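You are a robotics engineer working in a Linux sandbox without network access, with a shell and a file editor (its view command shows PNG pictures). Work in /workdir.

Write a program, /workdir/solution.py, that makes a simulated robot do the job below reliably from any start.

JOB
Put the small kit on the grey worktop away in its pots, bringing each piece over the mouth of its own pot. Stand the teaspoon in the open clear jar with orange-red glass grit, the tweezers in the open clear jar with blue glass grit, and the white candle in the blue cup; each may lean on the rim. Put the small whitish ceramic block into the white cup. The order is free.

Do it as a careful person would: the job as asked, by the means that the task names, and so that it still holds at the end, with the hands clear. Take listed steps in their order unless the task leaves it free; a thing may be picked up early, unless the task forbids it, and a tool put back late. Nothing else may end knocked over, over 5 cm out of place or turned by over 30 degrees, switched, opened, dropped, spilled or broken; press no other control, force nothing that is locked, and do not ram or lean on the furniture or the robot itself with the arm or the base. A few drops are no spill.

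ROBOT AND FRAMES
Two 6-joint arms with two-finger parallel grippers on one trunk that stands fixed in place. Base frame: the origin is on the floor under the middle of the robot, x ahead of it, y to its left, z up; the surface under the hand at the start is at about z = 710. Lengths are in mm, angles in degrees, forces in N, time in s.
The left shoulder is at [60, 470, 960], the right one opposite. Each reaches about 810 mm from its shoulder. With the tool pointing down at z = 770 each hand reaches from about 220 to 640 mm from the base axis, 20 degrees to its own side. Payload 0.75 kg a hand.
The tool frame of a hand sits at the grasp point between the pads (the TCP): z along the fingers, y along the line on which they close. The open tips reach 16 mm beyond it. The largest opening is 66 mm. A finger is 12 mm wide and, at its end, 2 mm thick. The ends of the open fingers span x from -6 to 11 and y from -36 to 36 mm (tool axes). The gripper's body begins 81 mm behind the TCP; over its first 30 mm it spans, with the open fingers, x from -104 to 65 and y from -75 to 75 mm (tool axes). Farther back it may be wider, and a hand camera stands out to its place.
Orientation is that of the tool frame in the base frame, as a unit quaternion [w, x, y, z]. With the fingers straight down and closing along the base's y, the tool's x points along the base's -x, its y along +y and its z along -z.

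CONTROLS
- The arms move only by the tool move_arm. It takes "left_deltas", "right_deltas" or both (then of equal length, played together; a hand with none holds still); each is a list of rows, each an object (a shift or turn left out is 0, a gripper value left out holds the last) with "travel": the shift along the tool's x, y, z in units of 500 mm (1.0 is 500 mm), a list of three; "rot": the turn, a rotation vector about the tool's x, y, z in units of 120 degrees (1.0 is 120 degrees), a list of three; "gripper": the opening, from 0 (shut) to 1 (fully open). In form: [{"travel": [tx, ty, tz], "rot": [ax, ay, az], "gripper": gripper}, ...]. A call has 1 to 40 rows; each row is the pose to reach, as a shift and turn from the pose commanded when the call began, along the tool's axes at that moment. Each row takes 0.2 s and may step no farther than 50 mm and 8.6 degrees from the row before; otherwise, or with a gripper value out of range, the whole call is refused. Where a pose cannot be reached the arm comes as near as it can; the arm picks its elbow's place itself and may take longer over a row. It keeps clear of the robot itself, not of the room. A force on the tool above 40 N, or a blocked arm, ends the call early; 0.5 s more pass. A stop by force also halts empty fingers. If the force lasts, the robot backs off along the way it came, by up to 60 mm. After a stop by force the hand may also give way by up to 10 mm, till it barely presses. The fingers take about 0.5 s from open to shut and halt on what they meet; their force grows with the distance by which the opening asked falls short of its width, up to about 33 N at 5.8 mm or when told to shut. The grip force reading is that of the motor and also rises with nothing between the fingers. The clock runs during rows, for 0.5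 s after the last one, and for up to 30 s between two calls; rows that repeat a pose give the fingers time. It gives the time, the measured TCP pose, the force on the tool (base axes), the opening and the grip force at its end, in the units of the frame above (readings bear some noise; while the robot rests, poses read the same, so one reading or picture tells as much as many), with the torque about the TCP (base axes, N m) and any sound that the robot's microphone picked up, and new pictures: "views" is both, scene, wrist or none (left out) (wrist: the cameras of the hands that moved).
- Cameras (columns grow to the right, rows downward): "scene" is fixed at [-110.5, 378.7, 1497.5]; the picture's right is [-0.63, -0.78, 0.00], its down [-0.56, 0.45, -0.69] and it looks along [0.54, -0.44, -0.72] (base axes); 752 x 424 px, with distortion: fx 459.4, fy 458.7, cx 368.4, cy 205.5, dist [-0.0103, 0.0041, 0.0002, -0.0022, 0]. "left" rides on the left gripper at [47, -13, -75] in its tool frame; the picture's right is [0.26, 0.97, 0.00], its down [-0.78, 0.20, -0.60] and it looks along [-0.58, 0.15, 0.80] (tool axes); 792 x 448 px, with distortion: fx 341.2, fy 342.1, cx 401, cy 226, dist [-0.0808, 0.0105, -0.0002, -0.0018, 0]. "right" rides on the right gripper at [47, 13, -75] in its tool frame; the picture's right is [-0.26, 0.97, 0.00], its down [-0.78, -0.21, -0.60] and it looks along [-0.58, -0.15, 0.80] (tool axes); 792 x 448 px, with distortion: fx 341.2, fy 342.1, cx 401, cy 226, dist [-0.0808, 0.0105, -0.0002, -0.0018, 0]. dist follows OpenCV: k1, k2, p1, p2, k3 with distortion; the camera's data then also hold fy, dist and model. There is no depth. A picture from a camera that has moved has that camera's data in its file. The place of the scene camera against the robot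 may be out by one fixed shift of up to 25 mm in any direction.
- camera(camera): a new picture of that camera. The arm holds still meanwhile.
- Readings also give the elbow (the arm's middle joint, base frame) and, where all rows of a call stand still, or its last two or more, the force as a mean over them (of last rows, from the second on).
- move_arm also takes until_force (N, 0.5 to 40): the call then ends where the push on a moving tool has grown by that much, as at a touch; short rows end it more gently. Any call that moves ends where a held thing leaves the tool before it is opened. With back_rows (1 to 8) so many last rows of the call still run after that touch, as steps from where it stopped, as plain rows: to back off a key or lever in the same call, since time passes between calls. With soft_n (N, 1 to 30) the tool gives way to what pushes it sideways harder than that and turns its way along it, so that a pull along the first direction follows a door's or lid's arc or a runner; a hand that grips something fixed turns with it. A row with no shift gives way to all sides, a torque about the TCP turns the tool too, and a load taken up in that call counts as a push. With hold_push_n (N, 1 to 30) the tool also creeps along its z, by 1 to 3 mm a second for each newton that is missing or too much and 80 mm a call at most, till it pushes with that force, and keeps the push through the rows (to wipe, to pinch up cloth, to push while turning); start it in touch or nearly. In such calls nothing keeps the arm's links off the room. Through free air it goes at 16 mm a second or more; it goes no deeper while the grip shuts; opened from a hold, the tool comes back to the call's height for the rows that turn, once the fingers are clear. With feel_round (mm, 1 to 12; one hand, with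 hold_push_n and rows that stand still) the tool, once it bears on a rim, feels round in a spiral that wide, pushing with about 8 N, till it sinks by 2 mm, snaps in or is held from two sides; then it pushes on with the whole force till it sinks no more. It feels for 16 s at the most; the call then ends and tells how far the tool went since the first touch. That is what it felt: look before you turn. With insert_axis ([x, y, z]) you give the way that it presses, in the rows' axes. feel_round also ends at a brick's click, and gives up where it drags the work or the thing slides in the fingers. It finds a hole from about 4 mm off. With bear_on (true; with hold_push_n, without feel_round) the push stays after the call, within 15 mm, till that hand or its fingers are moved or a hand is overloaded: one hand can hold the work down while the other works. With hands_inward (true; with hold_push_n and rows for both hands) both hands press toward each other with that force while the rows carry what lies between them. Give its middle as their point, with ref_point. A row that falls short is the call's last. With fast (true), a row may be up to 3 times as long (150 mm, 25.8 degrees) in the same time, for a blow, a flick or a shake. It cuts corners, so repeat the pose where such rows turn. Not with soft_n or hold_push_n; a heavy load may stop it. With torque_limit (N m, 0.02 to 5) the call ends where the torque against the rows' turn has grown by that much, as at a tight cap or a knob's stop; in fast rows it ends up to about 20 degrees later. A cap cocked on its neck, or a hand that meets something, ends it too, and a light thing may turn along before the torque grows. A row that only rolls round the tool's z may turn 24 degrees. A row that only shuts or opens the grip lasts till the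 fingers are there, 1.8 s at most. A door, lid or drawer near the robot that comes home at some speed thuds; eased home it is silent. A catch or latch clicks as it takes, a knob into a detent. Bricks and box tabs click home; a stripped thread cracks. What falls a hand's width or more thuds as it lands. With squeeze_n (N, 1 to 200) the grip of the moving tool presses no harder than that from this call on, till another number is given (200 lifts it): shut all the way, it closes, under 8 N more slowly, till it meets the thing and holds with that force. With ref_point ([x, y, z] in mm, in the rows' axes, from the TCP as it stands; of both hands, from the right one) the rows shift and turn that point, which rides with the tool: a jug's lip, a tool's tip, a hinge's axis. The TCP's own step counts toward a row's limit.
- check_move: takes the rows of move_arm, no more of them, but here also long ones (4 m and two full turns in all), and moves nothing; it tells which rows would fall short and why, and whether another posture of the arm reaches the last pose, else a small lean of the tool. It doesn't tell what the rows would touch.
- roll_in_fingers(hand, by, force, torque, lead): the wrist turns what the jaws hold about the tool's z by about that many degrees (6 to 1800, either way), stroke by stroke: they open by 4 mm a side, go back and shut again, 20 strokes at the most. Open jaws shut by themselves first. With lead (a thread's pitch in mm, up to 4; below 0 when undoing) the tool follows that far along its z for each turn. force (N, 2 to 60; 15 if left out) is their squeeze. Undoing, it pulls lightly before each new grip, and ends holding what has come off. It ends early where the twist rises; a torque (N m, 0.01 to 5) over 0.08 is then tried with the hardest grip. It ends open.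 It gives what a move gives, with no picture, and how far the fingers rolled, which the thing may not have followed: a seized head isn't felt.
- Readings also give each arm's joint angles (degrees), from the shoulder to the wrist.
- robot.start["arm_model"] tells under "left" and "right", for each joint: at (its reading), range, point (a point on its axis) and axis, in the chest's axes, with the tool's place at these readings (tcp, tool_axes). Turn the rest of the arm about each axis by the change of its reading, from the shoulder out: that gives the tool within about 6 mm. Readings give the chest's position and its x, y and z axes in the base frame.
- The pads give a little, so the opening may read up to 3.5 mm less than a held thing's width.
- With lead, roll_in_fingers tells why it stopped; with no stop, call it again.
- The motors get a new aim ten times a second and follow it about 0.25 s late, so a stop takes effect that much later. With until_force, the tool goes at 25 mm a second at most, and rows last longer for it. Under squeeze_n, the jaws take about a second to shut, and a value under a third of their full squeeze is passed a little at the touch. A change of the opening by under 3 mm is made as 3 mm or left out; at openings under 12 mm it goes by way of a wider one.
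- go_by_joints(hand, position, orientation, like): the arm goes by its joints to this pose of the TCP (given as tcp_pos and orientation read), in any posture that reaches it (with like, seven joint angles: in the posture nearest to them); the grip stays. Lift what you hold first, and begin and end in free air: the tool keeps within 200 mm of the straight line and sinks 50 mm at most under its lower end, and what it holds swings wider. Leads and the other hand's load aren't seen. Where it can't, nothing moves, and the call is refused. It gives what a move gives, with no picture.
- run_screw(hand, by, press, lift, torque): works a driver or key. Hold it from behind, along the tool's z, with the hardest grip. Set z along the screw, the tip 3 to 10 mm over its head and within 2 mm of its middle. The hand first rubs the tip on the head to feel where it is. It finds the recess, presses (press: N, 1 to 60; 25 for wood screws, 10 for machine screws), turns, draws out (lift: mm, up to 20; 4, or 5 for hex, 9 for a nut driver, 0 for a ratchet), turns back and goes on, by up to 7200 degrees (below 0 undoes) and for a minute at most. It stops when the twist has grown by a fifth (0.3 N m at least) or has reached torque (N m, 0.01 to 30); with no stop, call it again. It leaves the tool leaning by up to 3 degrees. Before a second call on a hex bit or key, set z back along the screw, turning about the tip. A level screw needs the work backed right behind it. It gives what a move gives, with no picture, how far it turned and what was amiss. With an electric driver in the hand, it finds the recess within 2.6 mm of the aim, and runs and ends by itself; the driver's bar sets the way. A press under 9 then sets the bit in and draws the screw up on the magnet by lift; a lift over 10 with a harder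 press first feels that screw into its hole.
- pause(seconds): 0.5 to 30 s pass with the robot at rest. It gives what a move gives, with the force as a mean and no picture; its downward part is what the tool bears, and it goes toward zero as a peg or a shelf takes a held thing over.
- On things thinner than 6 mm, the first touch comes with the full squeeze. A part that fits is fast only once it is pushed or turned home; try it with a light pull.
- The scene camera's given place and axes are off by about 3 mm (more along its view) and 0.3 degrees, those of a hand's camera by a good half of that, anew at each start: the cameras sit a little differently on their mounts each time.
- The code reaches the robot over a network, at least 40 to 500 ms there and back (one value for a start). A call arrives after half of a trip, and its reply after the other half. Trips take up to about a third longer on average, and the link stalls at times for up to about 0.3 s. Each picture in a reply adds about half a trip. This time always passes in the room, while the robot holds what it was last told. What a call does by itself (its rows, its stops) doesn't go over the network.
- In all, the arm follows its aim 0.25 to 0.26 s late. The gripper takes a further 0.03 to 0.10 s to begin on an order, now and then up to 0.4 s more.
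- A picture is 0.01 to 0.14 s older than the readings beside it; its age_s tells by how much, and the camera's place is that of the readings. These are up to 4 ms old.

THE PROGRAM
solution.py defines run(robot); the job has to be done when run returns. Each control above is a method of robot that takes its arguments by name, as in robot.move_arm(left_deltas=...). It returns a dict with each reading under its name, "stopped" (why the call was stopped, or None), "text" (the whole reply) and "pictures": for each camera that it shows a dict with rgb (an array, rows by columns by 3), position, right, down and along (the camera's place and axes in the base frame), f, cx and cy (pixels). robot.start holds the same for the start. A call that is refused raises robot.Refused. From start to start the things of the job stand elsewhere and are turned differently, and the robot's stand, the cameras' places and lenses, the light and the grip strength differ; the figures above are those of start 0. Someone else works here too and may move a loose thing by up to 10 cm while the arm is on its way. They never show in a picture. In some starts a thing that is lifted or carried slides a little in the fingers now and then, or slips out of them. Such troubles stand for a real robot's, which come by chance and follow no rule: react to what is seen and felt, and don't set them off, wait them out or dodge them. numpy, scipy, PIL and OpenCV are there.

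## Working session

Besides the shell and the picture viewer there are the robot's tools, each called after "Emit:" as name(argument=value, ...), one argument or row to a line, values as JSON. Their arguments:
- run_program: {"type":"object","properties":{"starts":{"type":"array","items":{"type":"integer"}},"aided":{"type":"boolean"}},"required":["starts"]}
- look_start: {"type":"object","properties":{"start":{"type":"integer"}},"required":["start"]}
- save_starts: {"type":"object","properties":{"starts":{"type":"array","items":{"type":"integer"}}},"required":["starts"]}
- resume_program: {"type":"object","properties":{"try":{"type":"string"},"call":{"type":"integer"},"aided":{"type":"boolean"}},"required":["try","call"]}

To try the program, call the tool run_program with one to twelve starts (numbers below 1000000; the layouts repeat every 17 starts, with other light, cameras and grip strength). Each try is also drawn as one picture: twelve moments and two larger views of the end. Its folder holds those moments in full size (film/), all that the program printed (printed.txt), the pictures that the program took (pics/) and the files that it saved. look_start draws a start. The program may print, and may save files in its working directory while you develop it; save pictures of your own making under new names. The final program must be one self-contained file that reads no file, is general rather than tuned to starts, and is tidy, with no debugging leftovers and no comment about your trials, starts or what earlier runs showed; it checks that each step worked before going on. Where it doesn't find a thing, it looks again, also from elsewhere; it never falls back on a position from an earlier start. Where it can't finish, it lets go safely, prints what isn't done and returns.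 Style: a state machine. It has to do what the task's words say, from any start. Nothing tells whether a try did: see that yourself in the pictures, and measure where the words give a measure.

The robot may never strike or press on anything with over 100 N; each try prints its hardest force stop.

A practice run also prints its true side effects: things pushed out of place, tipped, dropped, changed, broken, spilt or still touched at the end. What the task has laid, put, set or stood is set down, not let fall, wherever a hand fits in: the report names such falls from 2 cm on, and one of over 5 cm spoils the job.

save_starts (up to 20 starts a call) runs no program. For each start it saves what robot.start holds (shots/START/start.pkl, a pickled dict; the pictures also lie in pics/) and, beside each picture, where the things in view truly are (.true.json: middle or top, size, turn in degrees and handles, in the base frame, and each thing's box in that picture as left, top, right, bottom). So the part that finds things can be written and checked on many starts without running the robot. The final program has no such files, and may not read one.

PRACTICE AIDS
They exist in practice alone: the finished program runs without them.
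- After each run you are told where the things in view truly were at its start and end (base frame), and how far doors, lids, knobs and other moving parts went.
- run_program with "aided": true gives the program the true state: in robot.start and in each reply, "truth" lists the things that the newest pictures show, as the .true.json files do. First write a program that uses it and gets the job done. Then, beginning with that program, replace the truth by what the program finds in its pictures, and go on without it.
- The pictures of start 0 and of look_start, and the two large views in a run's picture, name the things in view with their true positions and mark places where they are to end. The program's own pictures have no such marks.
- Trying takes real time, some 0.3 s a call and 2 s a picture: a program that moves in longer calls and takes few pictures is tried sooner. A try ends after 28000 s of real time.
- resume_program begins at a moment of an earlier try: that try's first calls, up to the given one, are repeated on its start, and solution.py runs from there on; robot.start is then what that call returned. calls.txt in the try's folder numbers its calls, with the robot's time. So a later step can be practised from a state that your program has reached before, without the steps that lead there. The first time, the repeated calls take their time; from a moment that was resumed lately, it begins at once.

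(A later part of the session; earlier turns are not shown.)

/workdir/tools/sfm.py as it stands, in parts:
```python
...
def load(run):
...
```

```bash
cd /workdir && cat src/p20_arm.py src/p40_bench.py
```

```text
# ------------------------------------------------------------------ the arms

class Arm:
    """One arm: its kinematics, and moves that make up for its joints' sag and friction.

    Joint values are true angles, that is the readings plus the calibrated zero errors.
    """

    JOINTS = [0, 1, 3, 4, 5, 6]
    ROW_MM, ROW_DEG, ROWS = 40.0, 7.0, 40

    def __init__(self, robot, name):
        self.robot, self.name = robot, name
        model, chest = robot.start["arm_model"][name], robot.start["chest position"]
        points = np.array(model["point"])[self.JOINTS] + chest
        self.shoulder = points[1]
        self.side = np.sign(self.shoulder[1])
        self.spin = np.sign(model["axis"][0][2])
        self.upper, self.fore = norm(points[2] - points[1]), norm(points[4] - points[2])
        self.hand = norm(np.array(model["tcp"]) + chest - points[4])
        outward = (points[2] - points[1]) @ heading(self.spin * model["at"][0])
        self.crank = np.degrees(np.arcsin(outward / self.upper)) - model["at"][1]
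        self.limits = np.array(model["range"])[self.JOINTS]
        self.zero, self.mount, self.shift = np.zeros(6), np.zeros(6), np.zeros(3)
        self.command = self.partner = self.camera = self.home = self.hold = None
        self.read(robot.start)

    # kinematics

    def links(self, q):
        """Elbow, wrist, TCP and tool orientation for joint values of shape (..., 6)."""
        a, b, c, d, e, f = np.moveaxis(np.asarray(q, float), -1, 0)
        elbow = self.shoulder + self.upper * euler("ZY", self.spin * a, b + self.crank)[..., 2]
        forearm = euler("ZY", self.spin * a, b + c)
        wrist = elbow + self.fore * forearm[..., 2]
        rot = forearm @ euler("ZYZ", self.spin * d, e, self.spin * f)
        return elbow, wrist, wrist + self.hand * rot[..., 2], rot

    def pose_at(self, q):
        return self.links(q)[2:]

    def solve(self, pos, rot, branch):
        """Joint values for tool poses, wrist bent to the side `branch`; NaN out of reach."""
        reach = pos - self.hand * rot[..., 2] - self.shoulder
        span = norm(reach)
        with np.errstate(invalid="ignore"):
            lift = np.arccos((self.upper ** 2 + span ** 2 - self.fore ** 2) / (2 * self.upper * span))
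            drop = np.arccos((self.fore ** 2 + span ** 2 - self.upper ** 2) / (2 * self.fore * span))
        slope = np.arccos(reach[..., 2] / span)
        b = np.degrees(slope - lift) - self.crank
        pitch = np.degrees(slope + drop)
        m = np.swapaxes(euler("ZY", bearing(reach), np.nan_to_num(pitch)), -1, -2) @ rot
        d = np.degrees(np.arctan2(branch * m[..., 1, 2], branch * m[..., 0, 2]))
        e = branch * np.degrees(np.arccos(np.clip(m[..., 2, 2], -1, 1)))
        f = np.degrees(np.arctan2(branch * m[..., 2, 1], -branch * m[..., 2, 0]))
        return np.stack([self.spin * bearing(reach), b, pitch - b,
                         self.spin * d, e, self.spin * f], -1)

    def solve_near(self, pos, rot, q):
        options = np.array([self.solve(pos, rot, branch) for branch in (1, -1)])
        return options[np.argmin(np.nan_to_num(norm(options - q), nan=1e9))]

    def posture(self, x, y, z, yaw, tilt, roll):
        """Joint values for a pose that is given for the left hand and mirrored for the right."""
        rot = euler("ZY", yaw * self.side, -tilt) @ TOOL_DOWN @ euler("Z", roll * self.side)
        options = np.array([self.solve(np.array([x, y * self.side, z]), rot, branch) for branch in (1, -1)])
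        return options[np.argmin(np.nan_to_num(abs(options[:, 3])) + 1000 * (self.leeway(options) < 3))]

    def leeway(self, q):
        """Degrees left to the nearest joint stop; negative out of reach."""
        reading = q - self.zero
        left = np.minimum(reading - self.limits[:, 0], self.limits[:, 1] - reading)
        return np.nan_to_num(left.min(-1), nan=-99.0)

    def line(self, pos, rot=None, step=8.0):
        """Joint values along the straight way from the present pose."""
        rot = self.rot if rot is None else rot
        turn = turn_vector(rot @ self.rot.T)
        count = int(max(norm(pos - self.pos) / step, 3 * norm(turn) / step)) + 1
        path = [self.q]
        for t in np.linspace(0, 1, count + 1)[1:]:
            path.append(self.solve_near(self.pos + t * (pos - self.pos),
                                        turn_matrix(t * turn) @ self.rot, path[-1]))
        path = np.array(path[1:])
        if self.leeway(path).min() < 0:
            raise Trouble(f"the {self.name} hand can't reach along that line")
        return path

    # readings and moves

    def read(self, reply):
        self.reading = np.array(reply[self.name + "_joint angles"])[self.JOINTS]
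        self.opening = reply[self.name + "_gripper_width"]
        self.push = reply[self.name + "_ft_force"][2]
        self.read_pos = np.array(reply[self.name + "_tcp_pos"])
        self.update_pose()

    def update_pose(self):
        self.q = self.reading + self.zero
        pos, self.rot = self.pose_at(self.q)
        self.pos = pos + self.read_pos + self.shift - self.pose_at(self.reading)[0]

    def set_errors(self, errors):
        """Adopt the joints' zero errors, the camera mount's error and the shoulder's."""
        self.shoulder = self.shoulder + errors[12:] - self.shift
        self.zero, self.mount, self.shift = errors[:6], errors[6:12], errors[12:]
        self.update_pose()

    def slack(self, q):
        """How far each joint sags from its command, and half the width of its friction band."""
        elbow, wrist, tcp, _ = self.links(q)
        out = heading(self.spin * q[0])
        upper, fore, hand = (np.array([elbow - self.shoulder, wrist - elbow, tcp - wrist]) @ out) / 300
        shoulder = 0.09 + 0.94 * upper + 0.72 * fore + 0.1 * hand
        sag = np.array([0, shoulder, 0.11 + 0.2 * fore + 0.17 * hand, 0,
                        0.38 * hand * np.cos(np.radians(q[3])), 0])
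        return sag, np.array([0.19, 0.7 + 0.33 * abs(shoulder), 0.56, 0.3, 0.3, 0.3])

    def aim(self, q, previous, command):
        """The command that brings each joint from `previous` to `q`."""
        sag, band = self.slack(q)
        middle = q - self.zero - sag
        step = q - previous
        return np.where(abs(step) > 0.04, middle + band * np.sign(step),
                        np.clip(command, middle - band, middle + band))

    def swing(self, q):
        """Go to joint values through free air; a long move that is refused is tried in halves."""
        command = self.aim(q, self.q, q - self.zero)
        pos, rot = self.pose_at(command)
        x, y, z, w = Rotation.from_matrix(rot).as_quat()
        try:
            reply = self.robot.go_by_joints(hand=self.name, position=(pos - self.shift).tolist(),
                                            orientation=[w, x, y, z], like=np.insert(command, 2, 0.0).tolist())
        except self.robot.Refused as refusal:
            if abs(q - self.q).max() < 16:
                raise Trouble(f"the {self.name} arm refused a move: {refusal}")
            self.swing((self.q + q) / 2)
            return self.swing(q)
        self.command = command
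        self.finish(reply)
        if norm(self.pos - self.pose_at(q)[0]) > 30:
            raise Stopped(f"the {self.name} arm did not arrive")

    def follow(self, path, start=None):
        """Pass through joint values, one row each; `start` is where the arm is taken to be."""
        commands, previous = [self.command], self.q if start is None else start
        for q in path:
            command = self.aim(q, previous, commands[-1])
            (p0, r0), (p1, r1) = self.pose_at(commands[-1]), self.pose_at(command)
            count = int(max(norm(p1 - p0) / self.ROW_MM, norm(turn_vector(r0.T @ r1)) / self.ROW_DEG)) + 1
            commands.extend(np.linspace(commands[-1], command, count + 1)[1:])
            previous = q
        for first in range(1, len(commands), self.ROWS):
            self.send(commands[first:first + self.ROWS])

    def glide(self, pos, rot=None, step=8.0):
        self.follow(self.line(pos, rot, step))

    def send(self, commands, opening=None, **options):
        origin, axes = self.pose_at(self.command)
        rows = []
        for pos, rot in zip(*self.pose_at(np.array(commands))):
            rows.append({"travel": ((pos - origin) @ axes / 500).tolist(),
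                         "rot": (turn_vector(axes.T @ rot) / 120).tolist()})
            if opening is not None:
                rows[-1]["gripper"] = float(np.clip(opening / FULL_OPENING, 0, 1))
        reply = self.robot.move_arm(**{self.name + "_deltas": rows}, **options)
        self.command = commands[-1]
        self.finish(reply)
        return reply

    def finish(self, reply):
        """Take in a reply. After a stop, the robot commands the pose at which it stands."""
        self.read(reply)
        if reply["stopped"]:
            self.command = self.reading.copy()
            raise Stopped(f"the {self.name} arm stopped: {reply['stopped']}")
        if self.hold and self.empty:
            raise Stopped(f"the {self.hold.piece.name} slipped out of the {self.name} hand")

    @property
    def empty(self):
        return self.hold is None or self.opening < self.hold.piece.girth[0]

    def settle(self, pos, rot, within=1.5):
        """Trim the pose till the TCP is where it should be."""
        for _ in range(4):
            if norm(pos - self.pos) < within and norm(turn_vector(rot @ self.rot.T)) < 1.5:
                break
            self.glide(pos, rot)

    def touch_down(self, pos, rot, first=1.0, last=14.0):
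        """Sink through these depths under a pose till the hand lags or pushes, then ease the push."""
        previous, least_lag = None, max(-first, 0)
        for depth in np.arange(first, last, 1.7):
            way = self.line(pos - depth * UP, rot, 2.0)
            self.follow(way if previous is None else way[-1:], previous)
            previous, lag = way[-1], self.pos[2] - pos[2] + depth
            note("touch", depth, self.pos - pos, np.array(self.robot.last[self.name + "_ft_force"]))  #dev
            if lag > least_lag + 3.8 or self.push > 18:
                break
            least_lag = min(least_lag, lag)
        self.send([self.reading - self.slack(self.q)[0]])

    def grip(self, opening):
        self.send([self.command], opening)

    def look(self):
        return View(self, self.send([self.command], views="wrist")["pictures"][self.name])


# ------------------------------------------------------------------ the things and the room

@dataclass(eq=False)
class Thing:
    """A piece or a pot. `pos` is its middle on the worktop, None while that is not known.

    `forms` hold the attributes for each way in which it may be found lying or standing.
    """
    name: str
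    shape: Shape
    length: float
    width: float
    height: float
    pos: np.ndarray = None
    yaw: float = 0.0
    CONTRAST, SEEN, FAINT, RIVAL, ASTRAY = 0.62, 0.15, 0.25, 0.04, 13

    def __post_init__(self):
        self.forms, self.excused = [{"shape": self.shape}], {}

    def put(self, place, lengthwise=True):
        """Note a place (x, y, yaw); without `lengthwise`, the thing's place along its length is kept."""
        pos, axis = np.r_[place[:2], TABLE_Z], heading(place[2])
        if self.pos is None or norm(self.pos - pos) > 14:
            self.excused = {}
        self.pos, self.yaw = pos if lengthwise else pos + axis * ((self.pos - pos) @ axis), place[2]

    def distance(self, points):
        offset = points - self.pos
        axis, half = heading(self.yaw), (self.length - self.width) / 2
        beside = offset - np.clip(offset @ axis, -half, half)[..., None] * axis
        return edge_distance(norm(beside[..., :2]) - self.width / 2, offset[..., 2] - self.height)

    def solids(self):
        return self.shape.solids(self.pos, euler("Z", self.yaw))


@dataclass(eq=False)
class Pot(Thing):
    mouth: float = 0.0
    floor: float = 0.0
    content: Thing = None
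    CONTRAST, SEEN, FAINT, RIVAL, ASTRAY = 0.48, 0.6, 0.2, 0.45, 10

    def cone(self):
        """The height and the top radius of the room that a piece leaning in the pot may take."""
        if self.content is None or self.content.standing:
            return self.height, self.mouth
        lean = np.arctan2(1.7 * self.mouth, self.height - self.floor)
        return self.floor + self.content.span, self.content.span * np.sin(lean) - 0.4 * self.mouth

    def distance(self, points):
        top, radius = self.cone()
        offset = points - self.pos
        beside = norm(offset[..., :2]) - radius * np.minimum(offset[..., 2] / top, 1)
        return np.minimum(super().distance(points), edge_distance(beside, offset[..., 2] - top))

    def solids(self):
        top, radius = self.cone()
        rim = ring(self.pos + self.height * UP, self.width / 2)
        return [np.r_[ring(self.pos, self.width / 2), rim], np.r_[rim, ring(self.pos + top * UP, radius / 2)]]


@dataclass(eq=False)
class Piece(Thing):
    """`girth` bounds the opening of a good grip. `grips` lead straight to the pot; `shifts`
    only serve to lay the piece elsewhere. The first of the grips is the best. A piece that is
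    not `standing` is turned on end. `gape` is the opening that lets it go in its pot, and its
    foot is first aimed `drop` over the pot's floor."""
    pot: Pot = None
    girth: tuple = ()
    gape: float = 0.0
    grips: np.ndarray = None
    shifts: np.ndarray = None
    standing: bool = False
    drop: float = 2.0
    tries: int = 0
    shifted: int = 0

    @property
    def span(self):
        return self.height if self.standing else self.length

    def disfavour(self, grip, *columns):
        """Add to the penalty of the grips that agree with this one in these columns."""
        for table in (self.grips, self.shifts):
            table[(table == grip)[:, columns].all(1), PENALTY] += 3


def edge_distance(a, b):
    """Distance from a solid, given the distances from two of its square-meeting faces."""
    return np.hypot(np.maximum(a, 0), np.maximum(b, 0)) + np.minimum(np.maximum(a, b), 0)


def box_points(low, high, step=22.0):
    axes = [np.linspace(a, b, int(np.ceil((b - a) / step)) + 1) for a, b in zip(low, high)]
    points = grid(*axes)
    return points[((points == low) | (points == high)).any(1)]


HAND_BOXES = [box_points((-28, -77, -98), (28, 77, -73)), box_points((30, -25, -95), (66, 25, -70)),
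              box_points((-115, -30, -145), (-35, 30, -90))]
HAND_BALLS = np.array([(0, 0, -5, 42), (0, 0, -50, 62), (0, 52, -85, 42), (0, -52, -85, 42),
                       (48, 0, -82, 34), (-75, 0, -118, 58)], float)


def finger_parts(opening):
    """Corners of the convex parts of both fingers, in the tool frame."""
    blade = [(-5, -1, 19), (8, -1, 19), (-5, 2, 19), (8, 2, 19),
             (21, 0, -38), (21, 20, -38), (-22, 0, -47), (-22, 20, -47)]
    knuckle = [(x, y, z) for x, z in ((28, -44), (29, -52), (22, -66), (-24, -47), (-24, -66))
               for y in (0, 25)]
    return [(np.array(part) + [0, opening / 2, 0]) * [1, side, 1]
            for part in (blade, knuckle) for side in (1, -1)]


def hand_points(opening):
    """Points on the hand's skin; `opening` may be an array."""
    points, sides = [], []
    for z in np.arange(17.0, -70.0, -12.0):
        back, front, thick = (np.interp(-z, (-17, 42), ends) for ends in ((-4, -25), (7, 28), (2, 22)))
        for x in (back, (back + front) / 2, front):
            points += [(x, side * y, z) for side in (1, -1) for y in (0, thick)]
            sides += [(0, side / 2, 0) for side in (1, 1, -1, -1)]
    body = np.concatenate(HAND_BOXES)
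    return np.r_[points, body] + np.multiply.outer(opening, np.r_[sides, 0 * body])


def arm_balls(arm, q):
    """Centres and radii of balls that cover the upper arm, the forearm and the wrist."""
    elbow, wrist, tcp, _ = arm.links(q)
    spots = ([(arm.shoulder, elbow, t) for t in (0.6, 0.8, 1.0)]
             + [(elbow, wrist, t) for t in (0.2, 0.4, 0.6, 0.8, 1.0)]
             + [(wrist, tcp, t) for t in (0.2, 0.4)])
    return np.stack([a + t * (b - a) for a, b, t in spots], -2), np.array([55.0] * 4 + [45.0] * 6)


def all_balls(arm, q):
    centres, radii = arm_balls(arm, q)
    return (np.concatenate([centres, carried(HAND_BALLS[:, :3], *arm.pose_at(q))], -2),
            np.r_[radii, HAND_BALLS[:, 3]])


def arm_parts(arm, q, opening):
    """Convex sets of points that together cover the arm and its hand."""
    ball = unit(grid(*[(-1, 0, 1)] * 3))
    return ([carried(part, *arm.pose_at(q)) for part in finger_parts(opening) + HAND_BOXES]
            + [centre + radius * ball for centre, radius in zip(*arm_balls(arm, q))])


def ball_gaps(points, radii, balls):
    """For each point with its radius, the gap to the nearest of the balls."""
    return (norm(points[..., None, :] - balls[0]) - balls[1]).min(-1) - radii


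class Bench:
    """What is known of the room, and how near a posture of an arm comes to it."""

    PLATE_X, PLATE_Z, HALF_WIDTH, HALF_CLEAR = 178.0, 838.0, 660.0, 600.0

    def __init__(self, arms, things):
        self.arms, self.things = arms, things
        self.shelf_x, self.edge_x = np.inf, None

    def with_only(self, things):
        bench = Bench(self.arms, things)
        bench.shelf_x, bench.edge_x = self.shelf_x, self.edge_x
        return bench

    def plate_distance(self, points):
        return edge_distance(points[..., 0] - self.PLATE_X, points[..., 2] - self.PLATE_Z)

    def distance(self, points, ignore=()):
        """Distance from the shelves, the robot's plate and the things; not from the worktop."""
        x, y, z = np.moveaxis(points, -1, 0)
        distances = [self.shelf_x - x, self.plate_distance(points),
                     edge_distance(self.HALF_WIDTH - abs(y), z - 1050)]
        distances += [thing.distance(points) for thing in self.things
                      if thing.pos is not None and thing not in ignore]
        return np.min(distances, 0)

    def clearance(self, arm, q, opening, load=None, ignore=(), others=None):
        """The least gap round the arm, its hand and its load, for joint values (..., 6).

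        The fingertips may touch the worktop. `others` are postures of the other arm to keep
        clear of, by default its present one.
        """
        q = np.nan_to_num(q)
        pos, rot = arm.pose_at(q)
        local = hand_points(opening)
        hand = carried(local, pos, rot)
        centres, radii = arm_balls(arm, q)
        forearm = centres[..., 3:7, :]
        gaps = [self.distance(hand, ignore), hand[..., 2] - TABLE_Z + 50 * (local[..., 2] > -20),
                self.plate_distance(carried(local, *arm.pose_at(q - arm.zero))),
                self.distance(centres, ignore) - radii, centres[..., 2] - TABLE_Z - radii,
                norm(carried(np.array([(-115.0, 0, -145)]), pos, rot) - forearm) - 50]
        balls = all_balls(arm, q)
        if load is not None:
            held = carried(load.points(), pos, rot)
            gaps += [self.distance(held, ignore) - load.radius, held[..., 2] - TABLE_Z]
            balls = (np.concatenate([balls[0], held], -2), np.r_[balls[1], [load.radius] * held.shape[-2]])
        for posture in [arm.partner.q] if others is None else others:
            gaps.append(ball_gaps(*balls, all_balls(arm.partner, posture)) - 10)
        return np.concatenate(gaps, -1).min(-1)

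    def travel_gaps(self, arm, q):
        """For postures (n, 6): the clearance in free air; the gap that the load keeps if it swings
        down in the fingers; and how far it is from the worktop's edge, should it slip out."""
        pos = arm.pose_at(q)[0]
        gaps = np.full((len(q), 3), 99.0)
        gaps[:, 0] = np.minimum(self.clearance(arm, q, arm.opening, arm.hold), pos[:, 2] - TABLE_Z - 40)
        if arm.hold:
            hanging = pos[:, None] - np.linspace(0, norm(arm.hold.points()).max(), 5)[:, None] * UP
            gaps[:, 1] = np.minimum(self.distance(hanging) - arm.hold.radius, hanging[..., 2] - TABLE_Z).min(1)
            gaps[:, 2] = carried(arm.hold.points(), *arm.pose_at(q))[..., 0].mean(1) - self.edge_x
        return gaps
```

```bash
cd /workdir && cat src/p35_shape.py src/p45_sight.py
```

```text
# ------------------------------------------------------------------ shapes

@dataclass
class Shape:
    """How a thing looks. The origin is its middle on the worktop, and x points to its foot.

    `parts` are convex solids, each with the cue that marks it in a picture. `samples` are
    points just inside and outside the outline, by cue. It looks the same after `turn` degrees.
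    """
    turn: float
    parts: list
    samples: list

    def solids(self, pos, rot):
        return [carried(part, pos, rot) for _, part in self.parts]


def lofted(turn, *runs):
    """A shape from runs of cross-sections, each run headed by its cue."""
    parts = [(cue, np.concatenate(pair)) for cue, *cuts in runs for pair in zip(cuts, cuts[1:])]
    samples = []
    for cue, *cuts in runs:
        skin = [np.linspace(a, b, int(norm(a - b).max() / 7) + 1, endpoint=False)
                for a, b in zip(cuts, cuts[1:])]
        skin = np.concatenate(skin + [cuts[-1][None]])
        spine = skin.mean(1, keepdims=True)
        halo = skin + 4 * unit(skin - spine)
        ends = [skin[i] + 4 * unit(spine[i] - spine[j]) for i, j in ((0, 1), (-1, -2))]
        inner = np.concatenate([skin - 0.7 * unit(skin - spine), spine], 1).reshape(-1, 3)
        samples.append((cue, inner, np.concatenate([halo.reshape(-1, 3)] + ends)))
    return Shape(turn, parts, samples)


def oval(x, half_width, low, high):
    a = np.radians(np.arange(8) * 45.0)
    return np.c_[np.full(8, x), half_width * np.cos(a), (low + high + (high - low) * np.sin(a)) / 2]


def block_shape(turn, length, height):
    """A block is known by its top face, as its sides may look as grey as the worktop."""
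    def outline(z, grow=0.0):
        corners = np.array([(1, 1), (-1, 1), (-1, -1), (1, -1)]) * [length / 2 + grow, 13 + grow]
        edge = np.linspace(corners, np.roll(corners, 1, 0), 8, endpoint=False).reshape(-1, 2)
        return np.c_[edge, np.full(len(edge), z)]

    parts = [("pale", outline(height)), (None, np.r_[outline(0), outline(height)])]
    return Shape(turn, parts, [("light", outline(height, -1.5), outline(height, 1.5)),
                               ("pale", outline(height, -4), outline(height, 6))])


def cup_shape(cue):
    return lofted(0, (cue, ring(0 * UP, 30, 16), ring(55 * UP, 37, 16)))


def grit_shape(cue):
    return lofted(0, (cue, ring(5 * UP, 30, 24), ring(16 * UP, 29, 24)))


def rod(*runs):
    """A long shape from runs of ovals, with extra samples that pin down its ends."""
    shape = lofted(360, *[(cue, *[oval(*cut) for cut in cuts]) for cue, *cuts in runs])
    for (cue, *cuts), end, outward in ((runs[0], 0, -1), (runs[-1], -1, 1)):
        xs, half_widths, lows, highs = np.array(cuts, float).T
        back, side = grid(np.arange(1.0, 12.0, 1.5), (-0.7, 0, 0.7)).T
        x = xs[end] - outward * back
        level = np.interp(x, xs, (lows + highs) / 2)
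        inner = np.c_[x, side * np.interp(x, xs, half_widths), level]
        beyond = np.c_[xs[end] + outward * back, side * half_widths[end], level]
        beside = np.c_[x, np.sign(side) * (np.interp(x, xs, half_widths) + 3), level][side != 0]
        shape.samples.insert(0, (cue, inner, np.r_[beyond, beside]))
    return shape


TWEEZERS = rod(("black", (-79, 8.5, 0, 2), (-64, 8.5, 0, 2), (-58, 4, 0, 2), (-37, 4, 0, 2)),
               ("metal", (-34, 4, 0, 3), (-10, 5.5, 0, 4), (25, 5.5, 0, 5), (70, 1.5, 0, 7)))
SPOON = rod(("metal", (-69, 4, 0, 3), (21, 2.5, 11, 13), (27, 7, 8, 13), (36, 13, 2, 12), (50, 14, 0, 11),
             (61, 11, 3, 10), (69, 4, 7, 9)))
CANDLE = rod(("pale", (-68, 2, 7, 11), (-58, 9, 0, 18), (67, 9, 0, 18)))


# ------------------------------------------------------------------ finding things

class Sheet:
    """A view redrawn on a plane, in log colours. The plane's normal is the third axis."""

    STEP = 1.5

    def __init__(self, view, origin, axes, size):
        self.origin, self.axes = origin, axes
        self.eye = (view.pos - origin) @ axes
        rows, columns = np.indices([int(side / self.STEP) for side in size]) * self.STEP
        self.points = origin + rows[..., None] * axes[:, 0] + columns[..., None] * axes[:, 1]
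        local = (self.points - view.pos) @ view.rot
        pixels = view.pixels(local).astype(np.float32)
        blur = np.clip(0.3 * self.STEP * view.focal[0] / abs(self.eye[2]), 0.5, 2.0)
        rgb = cv2.GaussianBlur(view.rgb.astype(np.float32), None, blur)
        self.colour = np.log(cv2.remap(rgb, pixels, None, cv2.INTER_LINEAR, borderMode=cv2.BORDER_REPLICATE) + 8)
        self.shown = cv2.remap(view.free, pixels, None, cv2.INTER_NEAREST) > 0
        self.shown &= (local[..., 2] > 20) & (norm(local) < 3 * abs(self.eye[2]))
        self.valid, self.cues = self.shown, {}

    def cells(self, points):
        """Where the camera sees points against the plane, as row and column."""
        offset = (points - self.origin) @ self.axes - self.eye
        depth = np.maximum(-offset[..., 2:] / self.eye[2], 0.05)
        return (self.eye[:2] + offset[..., :2] / depth) / self.STEP

    def sample(self, values, points):
        """A map's values where points of shape (n, m, 3) are seen; 0 where they are hidden."""
        image = (self.valid * values).astype(np.float32)
        cells = self.cells(points)[..., ::-1].astype(np.float32)
        return np.concatenate([cv2.remap(image, cells[k:k + 30000], None, cv2.INTER_LINEAR)
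                               for k in range(0, len(cells), 30000)])

    def hide(self, solids):
        self.valid = self.shown & ~self.silhouette(solids, 4)

    def silhouette(self, solids, margin=0.0):
        mask = np.zeros(self.shown.shape, np.uint8)
        for solid in solids:
            hull = cv2.convexHull(np.round(16 * self.cells(solid)[:, ::-1]).astype(np.int32))
            cv2.fillConvexPoly(mask, hull, 1, shift=4)
            if margin:
                cv2.polylines(mask, [hull], True, 1, int(2 * margin / self.STEP), shift=4)
        return mask > 0

    def relief(self, values, reach):
        """The values less the median of the valid cells within reach; a chequer cancels the others."""
        low = values[self.valid].min(initial=9)
        chequer = 255 * (np.indices(self.valid.shape).sum(0) % 2)[..., None]
        levels = np.where(self.valid[..., None], np.clip((values - low) * 60, 1, 254).round(), chequer)
        median = cv2.medianBlur(levels.astype(np.uint8), 2 * int(reach / self.STEP) + 1)
        return values - low - cv2.blur(median.astype(np.float32), (6, 6)).reshape(values.shape) / 60


def ramp(values, low, high):
    return np.clip((values - low) / (high - low), 0, 1)


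def find_furniture(bench, points, views):
    """The shelves' front from the feature points, and the worktop's edge from its step in brightness."""
    high = points[(points[:, 2] > TABLE_Z + 140) & (abs(points[:, 1]) < bench.HALF_WIDTH) & (points[:, 0] > 450)]
    if len(high) < 20:
        raise Trouble("the shelves were not found")
    bench.shelf_x = np.percentile(high[:, 0], 3)
    front = bench.shelf_x - 402
    steps = []
    for view in views:
        sheet = Sheet(view, np.array([front, -500, TABLE_Z]), np.eye(3), (52, 1000))
        light, both = sheet.colour.mean(2), sheet.shown[2:] & sheet.shown[:-2]
        steps.append(np.ma.array(np.minimum(abs(light[2:] - light[:-2]), 0.4), mask=~both))
    bench.edge_x = front + Sheet.STEP * (1 + np.ma.concatenate(steps, 1).mean(1).argmax())


def worktop_sheet(bench, view):
    """A view on the worktop's plane, with a map from 0 to 1 for each cue."""
    front = bench.edge_x + 6
    sheet = Sheet(view, np.array([front, -bench.HALF_CLEAR, TABLE_Z]), np.eye(3),
                  (bench.shelf_x - 5 - front, 2 * bench.HALF_CLEAR))
    contrast = sheet.relief(sheet.colour, 75)
    light = contrast.mean(2)
    fine = sheet.relief(light[..., None], 21)[..., 0]
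    shade = np.clip(light, -0.6, 0)
    red = contrast[..., 0] - contrast[..., 1] + 0.1 * shade
    yellow = contrast[..., 1] - contrast[..., 2] + 0.05 * shade
    label = ramp(light, 0.15, 0.3) / 2
    bright = np.maximum(ramp(light, 0.1, 0.3), ramp(yellow - abs(red) / 3, 0.025, 0.065))
    sheet.cues = {
        "orange": np.maximum(ramp(red, 0.25, 0.45), label),
        "blue": np.maximum(ramp(-yellow, 0.06, 0.14) * ramp(-red, 0.05, 0.12), label),
        "teal": ramp(-red, 0.05, 0.12) * ramp(yellow, -0.14, -0.07),
        "pale": bright * ramp(red, -0.17, -0.13) * ramp(-red, -0.25, -0.15),
        "light": ramp(light, -1.3, 1.3),
        "black": ramp(-light, 0.6, 1.1),
        "metal": np.maximum(ramp(yellow + red / 2, 0.04, 0.1), ramp(abs(fine), 0.1, 0.3))}
    return sheet


def match(sheets, shape, pos, rot, pars, count=None):
    """How well the shape fits at each of these poses; `count` thins out its sample points.

    A point scores nothing if hidden, else from -1 to 1 less the par of inner or of outer points.
    """
    total = np.zeros(len(pos))
    points = sum(len(inner) for _, inner, _ in shape.samples)
    stride = 1 if count is None else points // count | 1
    for cue, inner, outer in shape.samples:
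        weights, offsets = ((1, -1), (0, 0)) if cue == "light" else ((1, -0.5), pars)
        for local, weight, par in zip((inner, outer), weights, offsets):
            world = carried(local[::stride], pos, rot).astype(np.float32)
            for sheet in sheets:
                total += sheet.sample(weight * (2 * sheet.cues[cue] - 1) - abs(weight) * par, world).sum(1)
    return total * stride / points


def judge(sheets, shape, pos, rot):
    """By how much the shape stands out from its surroundings (0 to 1), and how many times it is seen."""
    solids, cues = shape.solids(pos, rot), sorted({cue for cue, _ in shape.parts if cue})
    points = carried(np.concatenate([inner for _, inner, _ in shape.samples]), pos, rot)
    sums = np.zeros((len(cues), 4))
    for sheet in sheets:
        around = ~sheet.silhouette(solids, 3) & sheet.valid
        for k, cue in enumerate(cues):
            own = [solid for solid, part in zip(solids, shape.parts) if part[0] == cue]
            inside = sheet.cues[cue][sheet.silhouette(own) & sheet.valid]
            outside = sheet.cues[cue][sheet.silhouette(own, 11) & around]
            sums[k] += inside.sum(), len(inside), outside.sum(), len(outside)
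    contrast = sums[:, 0] / (sums[:, 1] + 10) - sums[:, 2] / (sums[:, 3] + 10)
    weight = np.minimum(sums[:, 1], 100)
    return contrast @ weight / (weight.sum() + 1e-9), sum(sheet.sample(1, points[None]).mean() for sheet in sheets)


def climb(score, start, spans, rounds=4):
    """The best values near `start`, by grids that shrink round the best point."""
    steps = grid(*[np.linspace(-span, span, 7 if span else 1) for span in spans])
    steps = steps[np.argsort(norm(steps), kind="stable")]
    for k in range(rounds):
        values = start + steps * 0.4 ** k
        start = values[np.argmax(score(values))]
    return start


def on_worktop(places):
    """Poses for rows of x, y and yaw."""
    return places * [1, 1, 0] + TABLE_Z * UP, euler("Z", places[..., 2])


@dataclass
class Sighting:
    """A place (x, y, yaw) with its match, its contrast and the number of times it is seen."""
    place: np.ndarray
    score: float
    contrast: float
    seen: float


def refine(sheets, shape, place, span, stay=0.0):
    """The best place within `span` mm and degrees; `stay` is the cost of straying that far."""
    def score(places):
        return match(sheets, shape, *on_worktop(places), (0.6, 0.6)) - stay * norm((places - place) / span) ** 2

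    best = climb(score, place, (span, span, span if shape.turn else 0))
    return Sighting(best, score(best[None])[0], *judge(sheets, shape, *on_worktop(best)))


def search(sheets, shape):
    """The best few places of the shape anywhere in the sheets, each also turned end for end."""
    spots = sheets[0].points[::2, ::2].reshape(-1, 3)
    cue, inner, _ = shape.samples[-1]
    middle = (spots + inner.mean(0) * UP).astype(np.float32)
    votes = sum(sheet.sample(2 * sheet.cues[cue] - 1, middle.reshape(-1, 1, 3))[:, 0] for sheet in sheets)
    spots = spots[np.argsort(-votes)[:min(1500, (votes > -0.3).sum() + 1)]]
    yaws = np.arange(0, max(shape.turn, 1), 6.0)
    places = np.c_[np.repeat(spots[:, :2], len(yaws), 0), np.tile(yaws, len(spots))]
    rots = np.tile(euler("Z", yaws), (len(spots), 1, 1))
    scores = match(sheets, shape, np.repeat(spots, len(yaws), 0), rots, (0, 0), 45)
    found = []
    for _ in range(4):
        best = places[np.argmax(scores)]
        scores[(norm(places[:, :2] - best[:2]) < 25) & (abs(wrap(places[:, 2] - best[2])) < 100)] = -99
        rough = refine(sheets, shape, best, 8)
        if rough.contrast > 0.35:
            found += [refine(sheets, shape, rough.place + [0, 0, turn], 6) for turn in {0, shape.turn / 2}]
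    return found


def least_seen(sheets, shape, place):
    """How many times the sheets show the part of the shape, by cue, that they show least."""
    parts = [np.concatenate([inner for cue, inner, _ in shape.samples if cue == name])
             for name in {sample[0] for sample in shape.samples}]
    return min(sum(sheet.sample(1, carried(part, *on_worktop(place))[None]).mean() for sheet in sheets)
               for part in parts)


def hide_others(bench, sheets, thing):
    solids = [solid for other in bench.things if other is not thing and other.pos is not None
              for solid in other.solids()]
    for sheet in sheets:
        sheet.hide(solids)


def find(bench, sheets, thing, lenience=0.0):
    """Search the sheets for a thing in each of its forms; note its place and return True if it's there.

    The best match is taken from among the sightings that are about as clear as the clearest.
    """
    hide_others(bench, sheets, thing)
    needed = min(1.5, 0.6 * len(sheets))
    found = [(sighting, form) for form in thing.forms for sighting in search(sheets, form["shape"])
             if sighting.place[0] > bench.edge_x + 5]
    clarity = np.array([sighting.contrast * min(1, least_seen(sheets, form["shape"], sighting.place) / needed)
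                        for sighting, form in found])
    clear = clarity > max(thing.CONTRAST - lenience, clarity.max(initial=0) - 0.15)
    if not clear.any():
        note("lost", thing.name, float(clarity.max(initial=0)))  #dev
        return False
    best, form = max(itertools.compress(found, clear), key=lambda pair: pair[0].score / pair[0].seen)
    note("find", thing.name, [f is form for f in thing.forms].index(True), best.place, np.array([best.score, 10 * best.contrast, best.seen]))  #dev
    vars(thing).update(form)
    thing.put(best.place)
    return True


def recheck(bench, sheet, thing, stage):
    """The sighting of a thing near its known place, None if too little of it shows in the sheet.

    Raises Moved if it is faint there or fits better elsewhere. So that a misleading view can't hold
    up the job, a doubt of that size is excused at the same stage while the thing stays put.
    """
    hide_others(bench, [sheet], thing)
    place = np.r_[thing.pos[:2], thing.yaw]
    sighting = refine([sheet], thing.shape, place, 9, 0.12)
    if sighting.seen < thing.SEEN:
        return None
    shifts = grid(np.arange(-100, 101, 4), np.arange(-100, 101, 4), (0,)) @ euler("Z", thing.yaw).T
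    rivals = np.r_[[sighting.place], sighting.place + shifts[norm(shifts) > 15]]
    scores = match([sheet], thing.shape, *on_worktop(rivals), (0.3, 0.6))
    doubt = max(thing.FAINT - sighting.contrast, scores[1:].max() - scores[0] - thing.RIVAL,
                (norm(sighting.place[:2] - place[:2]) - thing.ASTRAY) / 20)
    note("recheck", thing.name, stage, sighting.place - place, sighting.contrast, float(sighting.seen), float(scores[1:].max() - scores[0]), "DOUBT" * int(doubt > 0))  #dev
    if doubt > thing.excused.get(stage, 0):
        thing.excused[stage] = doubt + 0.05
        raise Moved(f"the {thing.name} is not where it was")
    return sighting


def upright_sheets(views, middle, normal):
    """Two views from one place on the upright plane through `middle`; valid is what both show."""
    across = np.cross(UP, normal)
    frame = middle - 170 * across - 210 * UP, np.array([across, UP, normal]).T, (340, 420)
    old, new = (Sheet(view, *frame) for view in views)
    new.valid = new.shown = new.shown & old.shown
    return old, new


def looks_unmoved(before, after, pot):
    """Whether the fine detail of the pot's lower part is where it was in an earlier view from that place."""
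    old, new = upright_sheets((before, after), pot.pos, unit((after.pos - pot.pos) * [1, 1, 0]))
    base = ring(pot.pos, pot.width / 2)
    inside = new.valid & new.silhouette([np.r_[base, base + 50 * UP]])
    a, b = ((cv2.GaussianBlur(sheet.colour, None, 1) - cv2.GaussianBlur(sheet.colour, None, 3))[inside]
            for sheet in (old, new))
    note("unmoved", inside.sum(), float((a * b).sum() / ((a * a).sum() + 1e-9)))  #dev
    return inside.sum() < 400 or (a * b).sum() > 0.4 * (a * a).sum()


def change_sheet(before, after, middle, normal, piece):
    """An upright sheet whose cues mark changes as narrow as the piece; hue counts more, as shadows leave it."""
    old, sheet = upright_sheets((before, after), middle, normal)
    narrow = sheet.relief(sheet.colour - old.colour, min(1.5 * piece.height + 2, 45))
    light = narrow.mean(2)
    change = np.hypot(light, 3 * norm(narrow - light[..., None]))
    low = 0.03 + np.median(change[sheet.valid])
    sheet.cues = dict.fromkeys(("black", "metal", "pale"), ramp(change, low, 0.06 + 2 * low))
    return sheet


def fit_upright(sheet, shape, pos, rot, pivot, spans):
    """Fit a shape that is about upright, by a swing about the pivot, a slide down and a side shift.

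    Returns these three, the shape's contrast and how much of it is seen.
    """
    across, _, normal = sheet.axes.T

    def poses(values):
        turn = turn_matrix(values[..., :1] * normal)
        offset = (turn @ (pos - pivot - values[..., 1:2] * UP)[..., None])[..., 0]
        return pivot + offset + values[..., 2:] * across, turn @ rot

    def score(values):
        return match([sheet], shape, *poses(values), (0, 0)) - np.tanh(abs(values) / (8, 15, 8)) @ (0.03, 0.02, 0.02)

    values = grid(*[np.arange(-span, span + 1, step) for span, step in zip(spans, (2, 6, 4))])
    best = climb(score, values[np.argmax(score(values))], (2, 4, 3))
    note("upright", best, *map(float, judge([sheet], shape, *poses(best))))  #dev
    return *best, *judge([sheet], shape, *poses(best))
```

```bash
cd /workdir && cat tools/plantest.py && ls shots/2 shots/2/pics && python3 -c "
import json
d=json.load(open('shots/2/pics/000_scene.true.json'))
print(type(d))
for t in (d if isinstance(d,list) else d.get('things',d)):
    s=json.dumps(t)
    if any(k in s for k in ('tweez','spoon','jar','cup','candle','kiln post')): print(s[:200])
" | head -30
```

```text
import sys; sys.path.insert(0,'/workdir/tools')
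from dev import *
import time
def setup(s):
    rob=Rob(); rob.start=pickle.load(open(f'/workdir/shots/{s}/start.pkl','rb')); J=S.Job(rob); b=J.bench
    for a in J.arms: a.q=a.home; a.pos,a.rot=a.pose_at(a.q)
    T=truth_of(s)
    for t in b.things:
        if t.name in T: t.put(np.r_[T[t.name]['c'][:2],T[t.name]['yaw']+(90 if t.name=='candle' else 0)])
        else: t.pos=np.array({12:[530,200,710.],13:[498,106,710.]}[s])
    b.shelf_x=T['candle']['c'][0]+297; b.edge_x=b.shelf_x-375
    for a in J.arms: a.follow=lambda path,a=a:len(path) and put(a,path[-1])
    return J
def put(a,q): a.q=q; a.pos,a.rot=a.pose_at(q)
N=[]
S.note=lambda *a:N.append(a)
def go(b,a,q):
    N.clear(); r=S.route(b,a,q); put(a,q); w=N[-1][2] if N else None
    return str(len(r))+('' if w is None or w[1]>0 else '*' if w[0]>10 else '**')
def play(J,verbose=True):
    b=J.bench; out=[]
    for _ in range(9):
        if J.choose().name!='APPROACH': break
        p,pl=J.piece,J.picking; a=pl.arm; o=p.name[:4]+f" {a.name[0]}{pl.grip[:6].astype(int)} {pl.merit:.0f}"
        try:
            go(b,a.partner,a.partner.home); a.opening=pl.grip[5]; R=[go(b,a,pl.postures[0])]; a.hold=S.hold_for(p,pl.grip); p.pos=None; a.opening=10; S.rise(b,a)
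            if pl.shifting:
                la,m,y=S.plan_lay(b,a,p,pl.grip); R+=[go(b,a,la.postures[0])]; p.put(np.r_[m[:2],y]); p.shifted+=1; a.hold=None; o+=f" SHIFT->{m[:2].astype(int)} {y:.0f}"
            else:
                pc=S.plan_place(b,a,a.hold,a.q); W=S.plan_watch(b,pc,p,[]); o+=f" w{len(W)}"
                R+=[go(b,a.partner,W[0]),go(b,a,pc.postures[0])]; a.hold=None; p.pot.content=p; a.opening=p.gape; S.rise(b,a); R+=[go(b,a,a.home),go(b,a.partner,a.partner.home)]
            o+=' '+''.join(R)
        except (S.Trouble,IndexError) as t: o+=f' !!{t}'; out.append(o); break
        out.append(' '.join(o.split()))
    return ' | '.join(out)+(' LEFT' if any(p.pot.content is None for p in J.pieces) else '')
if __name__=='__main__':
  for s in map(int,sys.argv[1:]):
    t0=time.time(); print(s,play(setup(s)),round(time.time()-t0,1),flush=True)
shots/2:
pics
start.pkl

shots/2/pics:
000_left.json
000_left.png
000_left.true.json
000_right.json
000_right.png
000_right.true.json
000_scene.json
000_scene.png
000_scene.true.json
<class 'dict'>
{"name": "teaspoon", "centre": [356.0, -175.0, 717.0], "size": [140.0, 29.0, 14.0], "yaw": -152.0, "tilt": 0, "foot_top_z": [710.0, 724.0], "handles": [[373.0, -166.0, 717.0]], "box": [322, 258, 388, 
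{"name": "jar use orange", "top": [524.0, -43.0, 714.0], "size": [40.0, 40.0], "yaw": 26.0}
{"name": "tweezers", "centre": [435.0, 112.0, 711.0], "size": [159.0, 18.0, 2.0], "yaw": 86.0, "tilt": 0, "foot_top_z": [710.0, 712.0], "box": [426, 165, 461, 211]}
{"name": "jar use blue", "top": [498.0, 83.0, 714.0], "size": [40.0, 40.0], "yaw": 166.0}
{"name": "spare candle", "centre": [353.0, 280.0, 719.0], "size": [18.0, 18.0, 134.0], "yaw": -90.0, "tilt": 90, "foot_top_z": [709.0, 729.0], "box": [419, 114, 469, 139]}
{"name": "cup", "top": [489.0, 192.0, 714.0], "size": [39.0, 39.0], "yaw": 88.0}
{"name": "tall kiln post", "centre": [344.0, -278.0, 735.0], "size": [26.0, 26.0, 50.0], "yaw": 170.0, "tilt": 0, "foot_top_z": [710.0, 760.0], "box": [312, 288, 332, 313]}
{"name": "mixing cup", "centre": [533.0, -292.0, 738.0], "size": [76.0, 74.0, 56.0], "yaw": 11.0, "tilt": 0, "foot_top_z": [710.0, 766.0], "box": [383, 331, 426, 374]}
{"name": "frit jar", "centre": [498.0, 83.0, 767.0], "size": [67.0, 67.0, 114.0], "yaw": 166.0, "tilt": 0, "foot_top_z": [710.0, 824.0], "box": [450, 168, 488, 218]}
{"name": "tweezers arm", "centre": [436.0, 125.0, 715.0], "moves": "turns", "axis": [-1.0, 0.07, 0.0], "pivot": [433.0, 78.0, 712.0], "now": -0.0, "shut_open": [0.0, 4.0], "box": [437, 162, 461, 197]}
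{"name": "mixing cup", "centre": [489.0, 192.0, 738.0], "size": [76.0, 74.0, 56.0], "yaw": 88.0, "tilt": 0, "foot_top_z": [710.0, 766.0], "box": [467, 146, 500, 182]}
{"name": "frit jar", "centre": [524.0, -43.0, 767.0], "size": [67.0, 67.0, 114.0], "yaw": 26.0, "tilt": 0, "foot_top_z": [710.0, 824.0], "box": [438, 216, 477, 267]}
{"name": "jar lid", "centre": [698.0, -197.0, 1012.0], "size": [74.0, 74.0, 14.0], "yaw": -96.0, "tilt": 0, "foot_top_z": [1005.0, 1019.0], "box": [533, 288, 540, 304]}
{"name": "jar lid", "centre": [700.0, 189.0, 968.0], "size": [74.0, 74.0, 14.0], "yaw": -109.0, "tilt": 0, "foot_top_z": [961.0, 975.0]}
{"name": "frit stock jar", "centre": [704.0, 179.0, 1065.0], "size": [77.0, 77.0, 114.0], "yaw": -82.0, "tilt": 0, "foot_top_z": [1008.0, 1122.0], "box": [610, 86, 628, 115]}
{"name": "jar lid", "centre": [704.0, 109.0, 968.0], "size": [74.0, 74.0, 14.0], "yaw": -94.0, "tilt": 0, "foot_top_z": [961.0, 975.0]}
```

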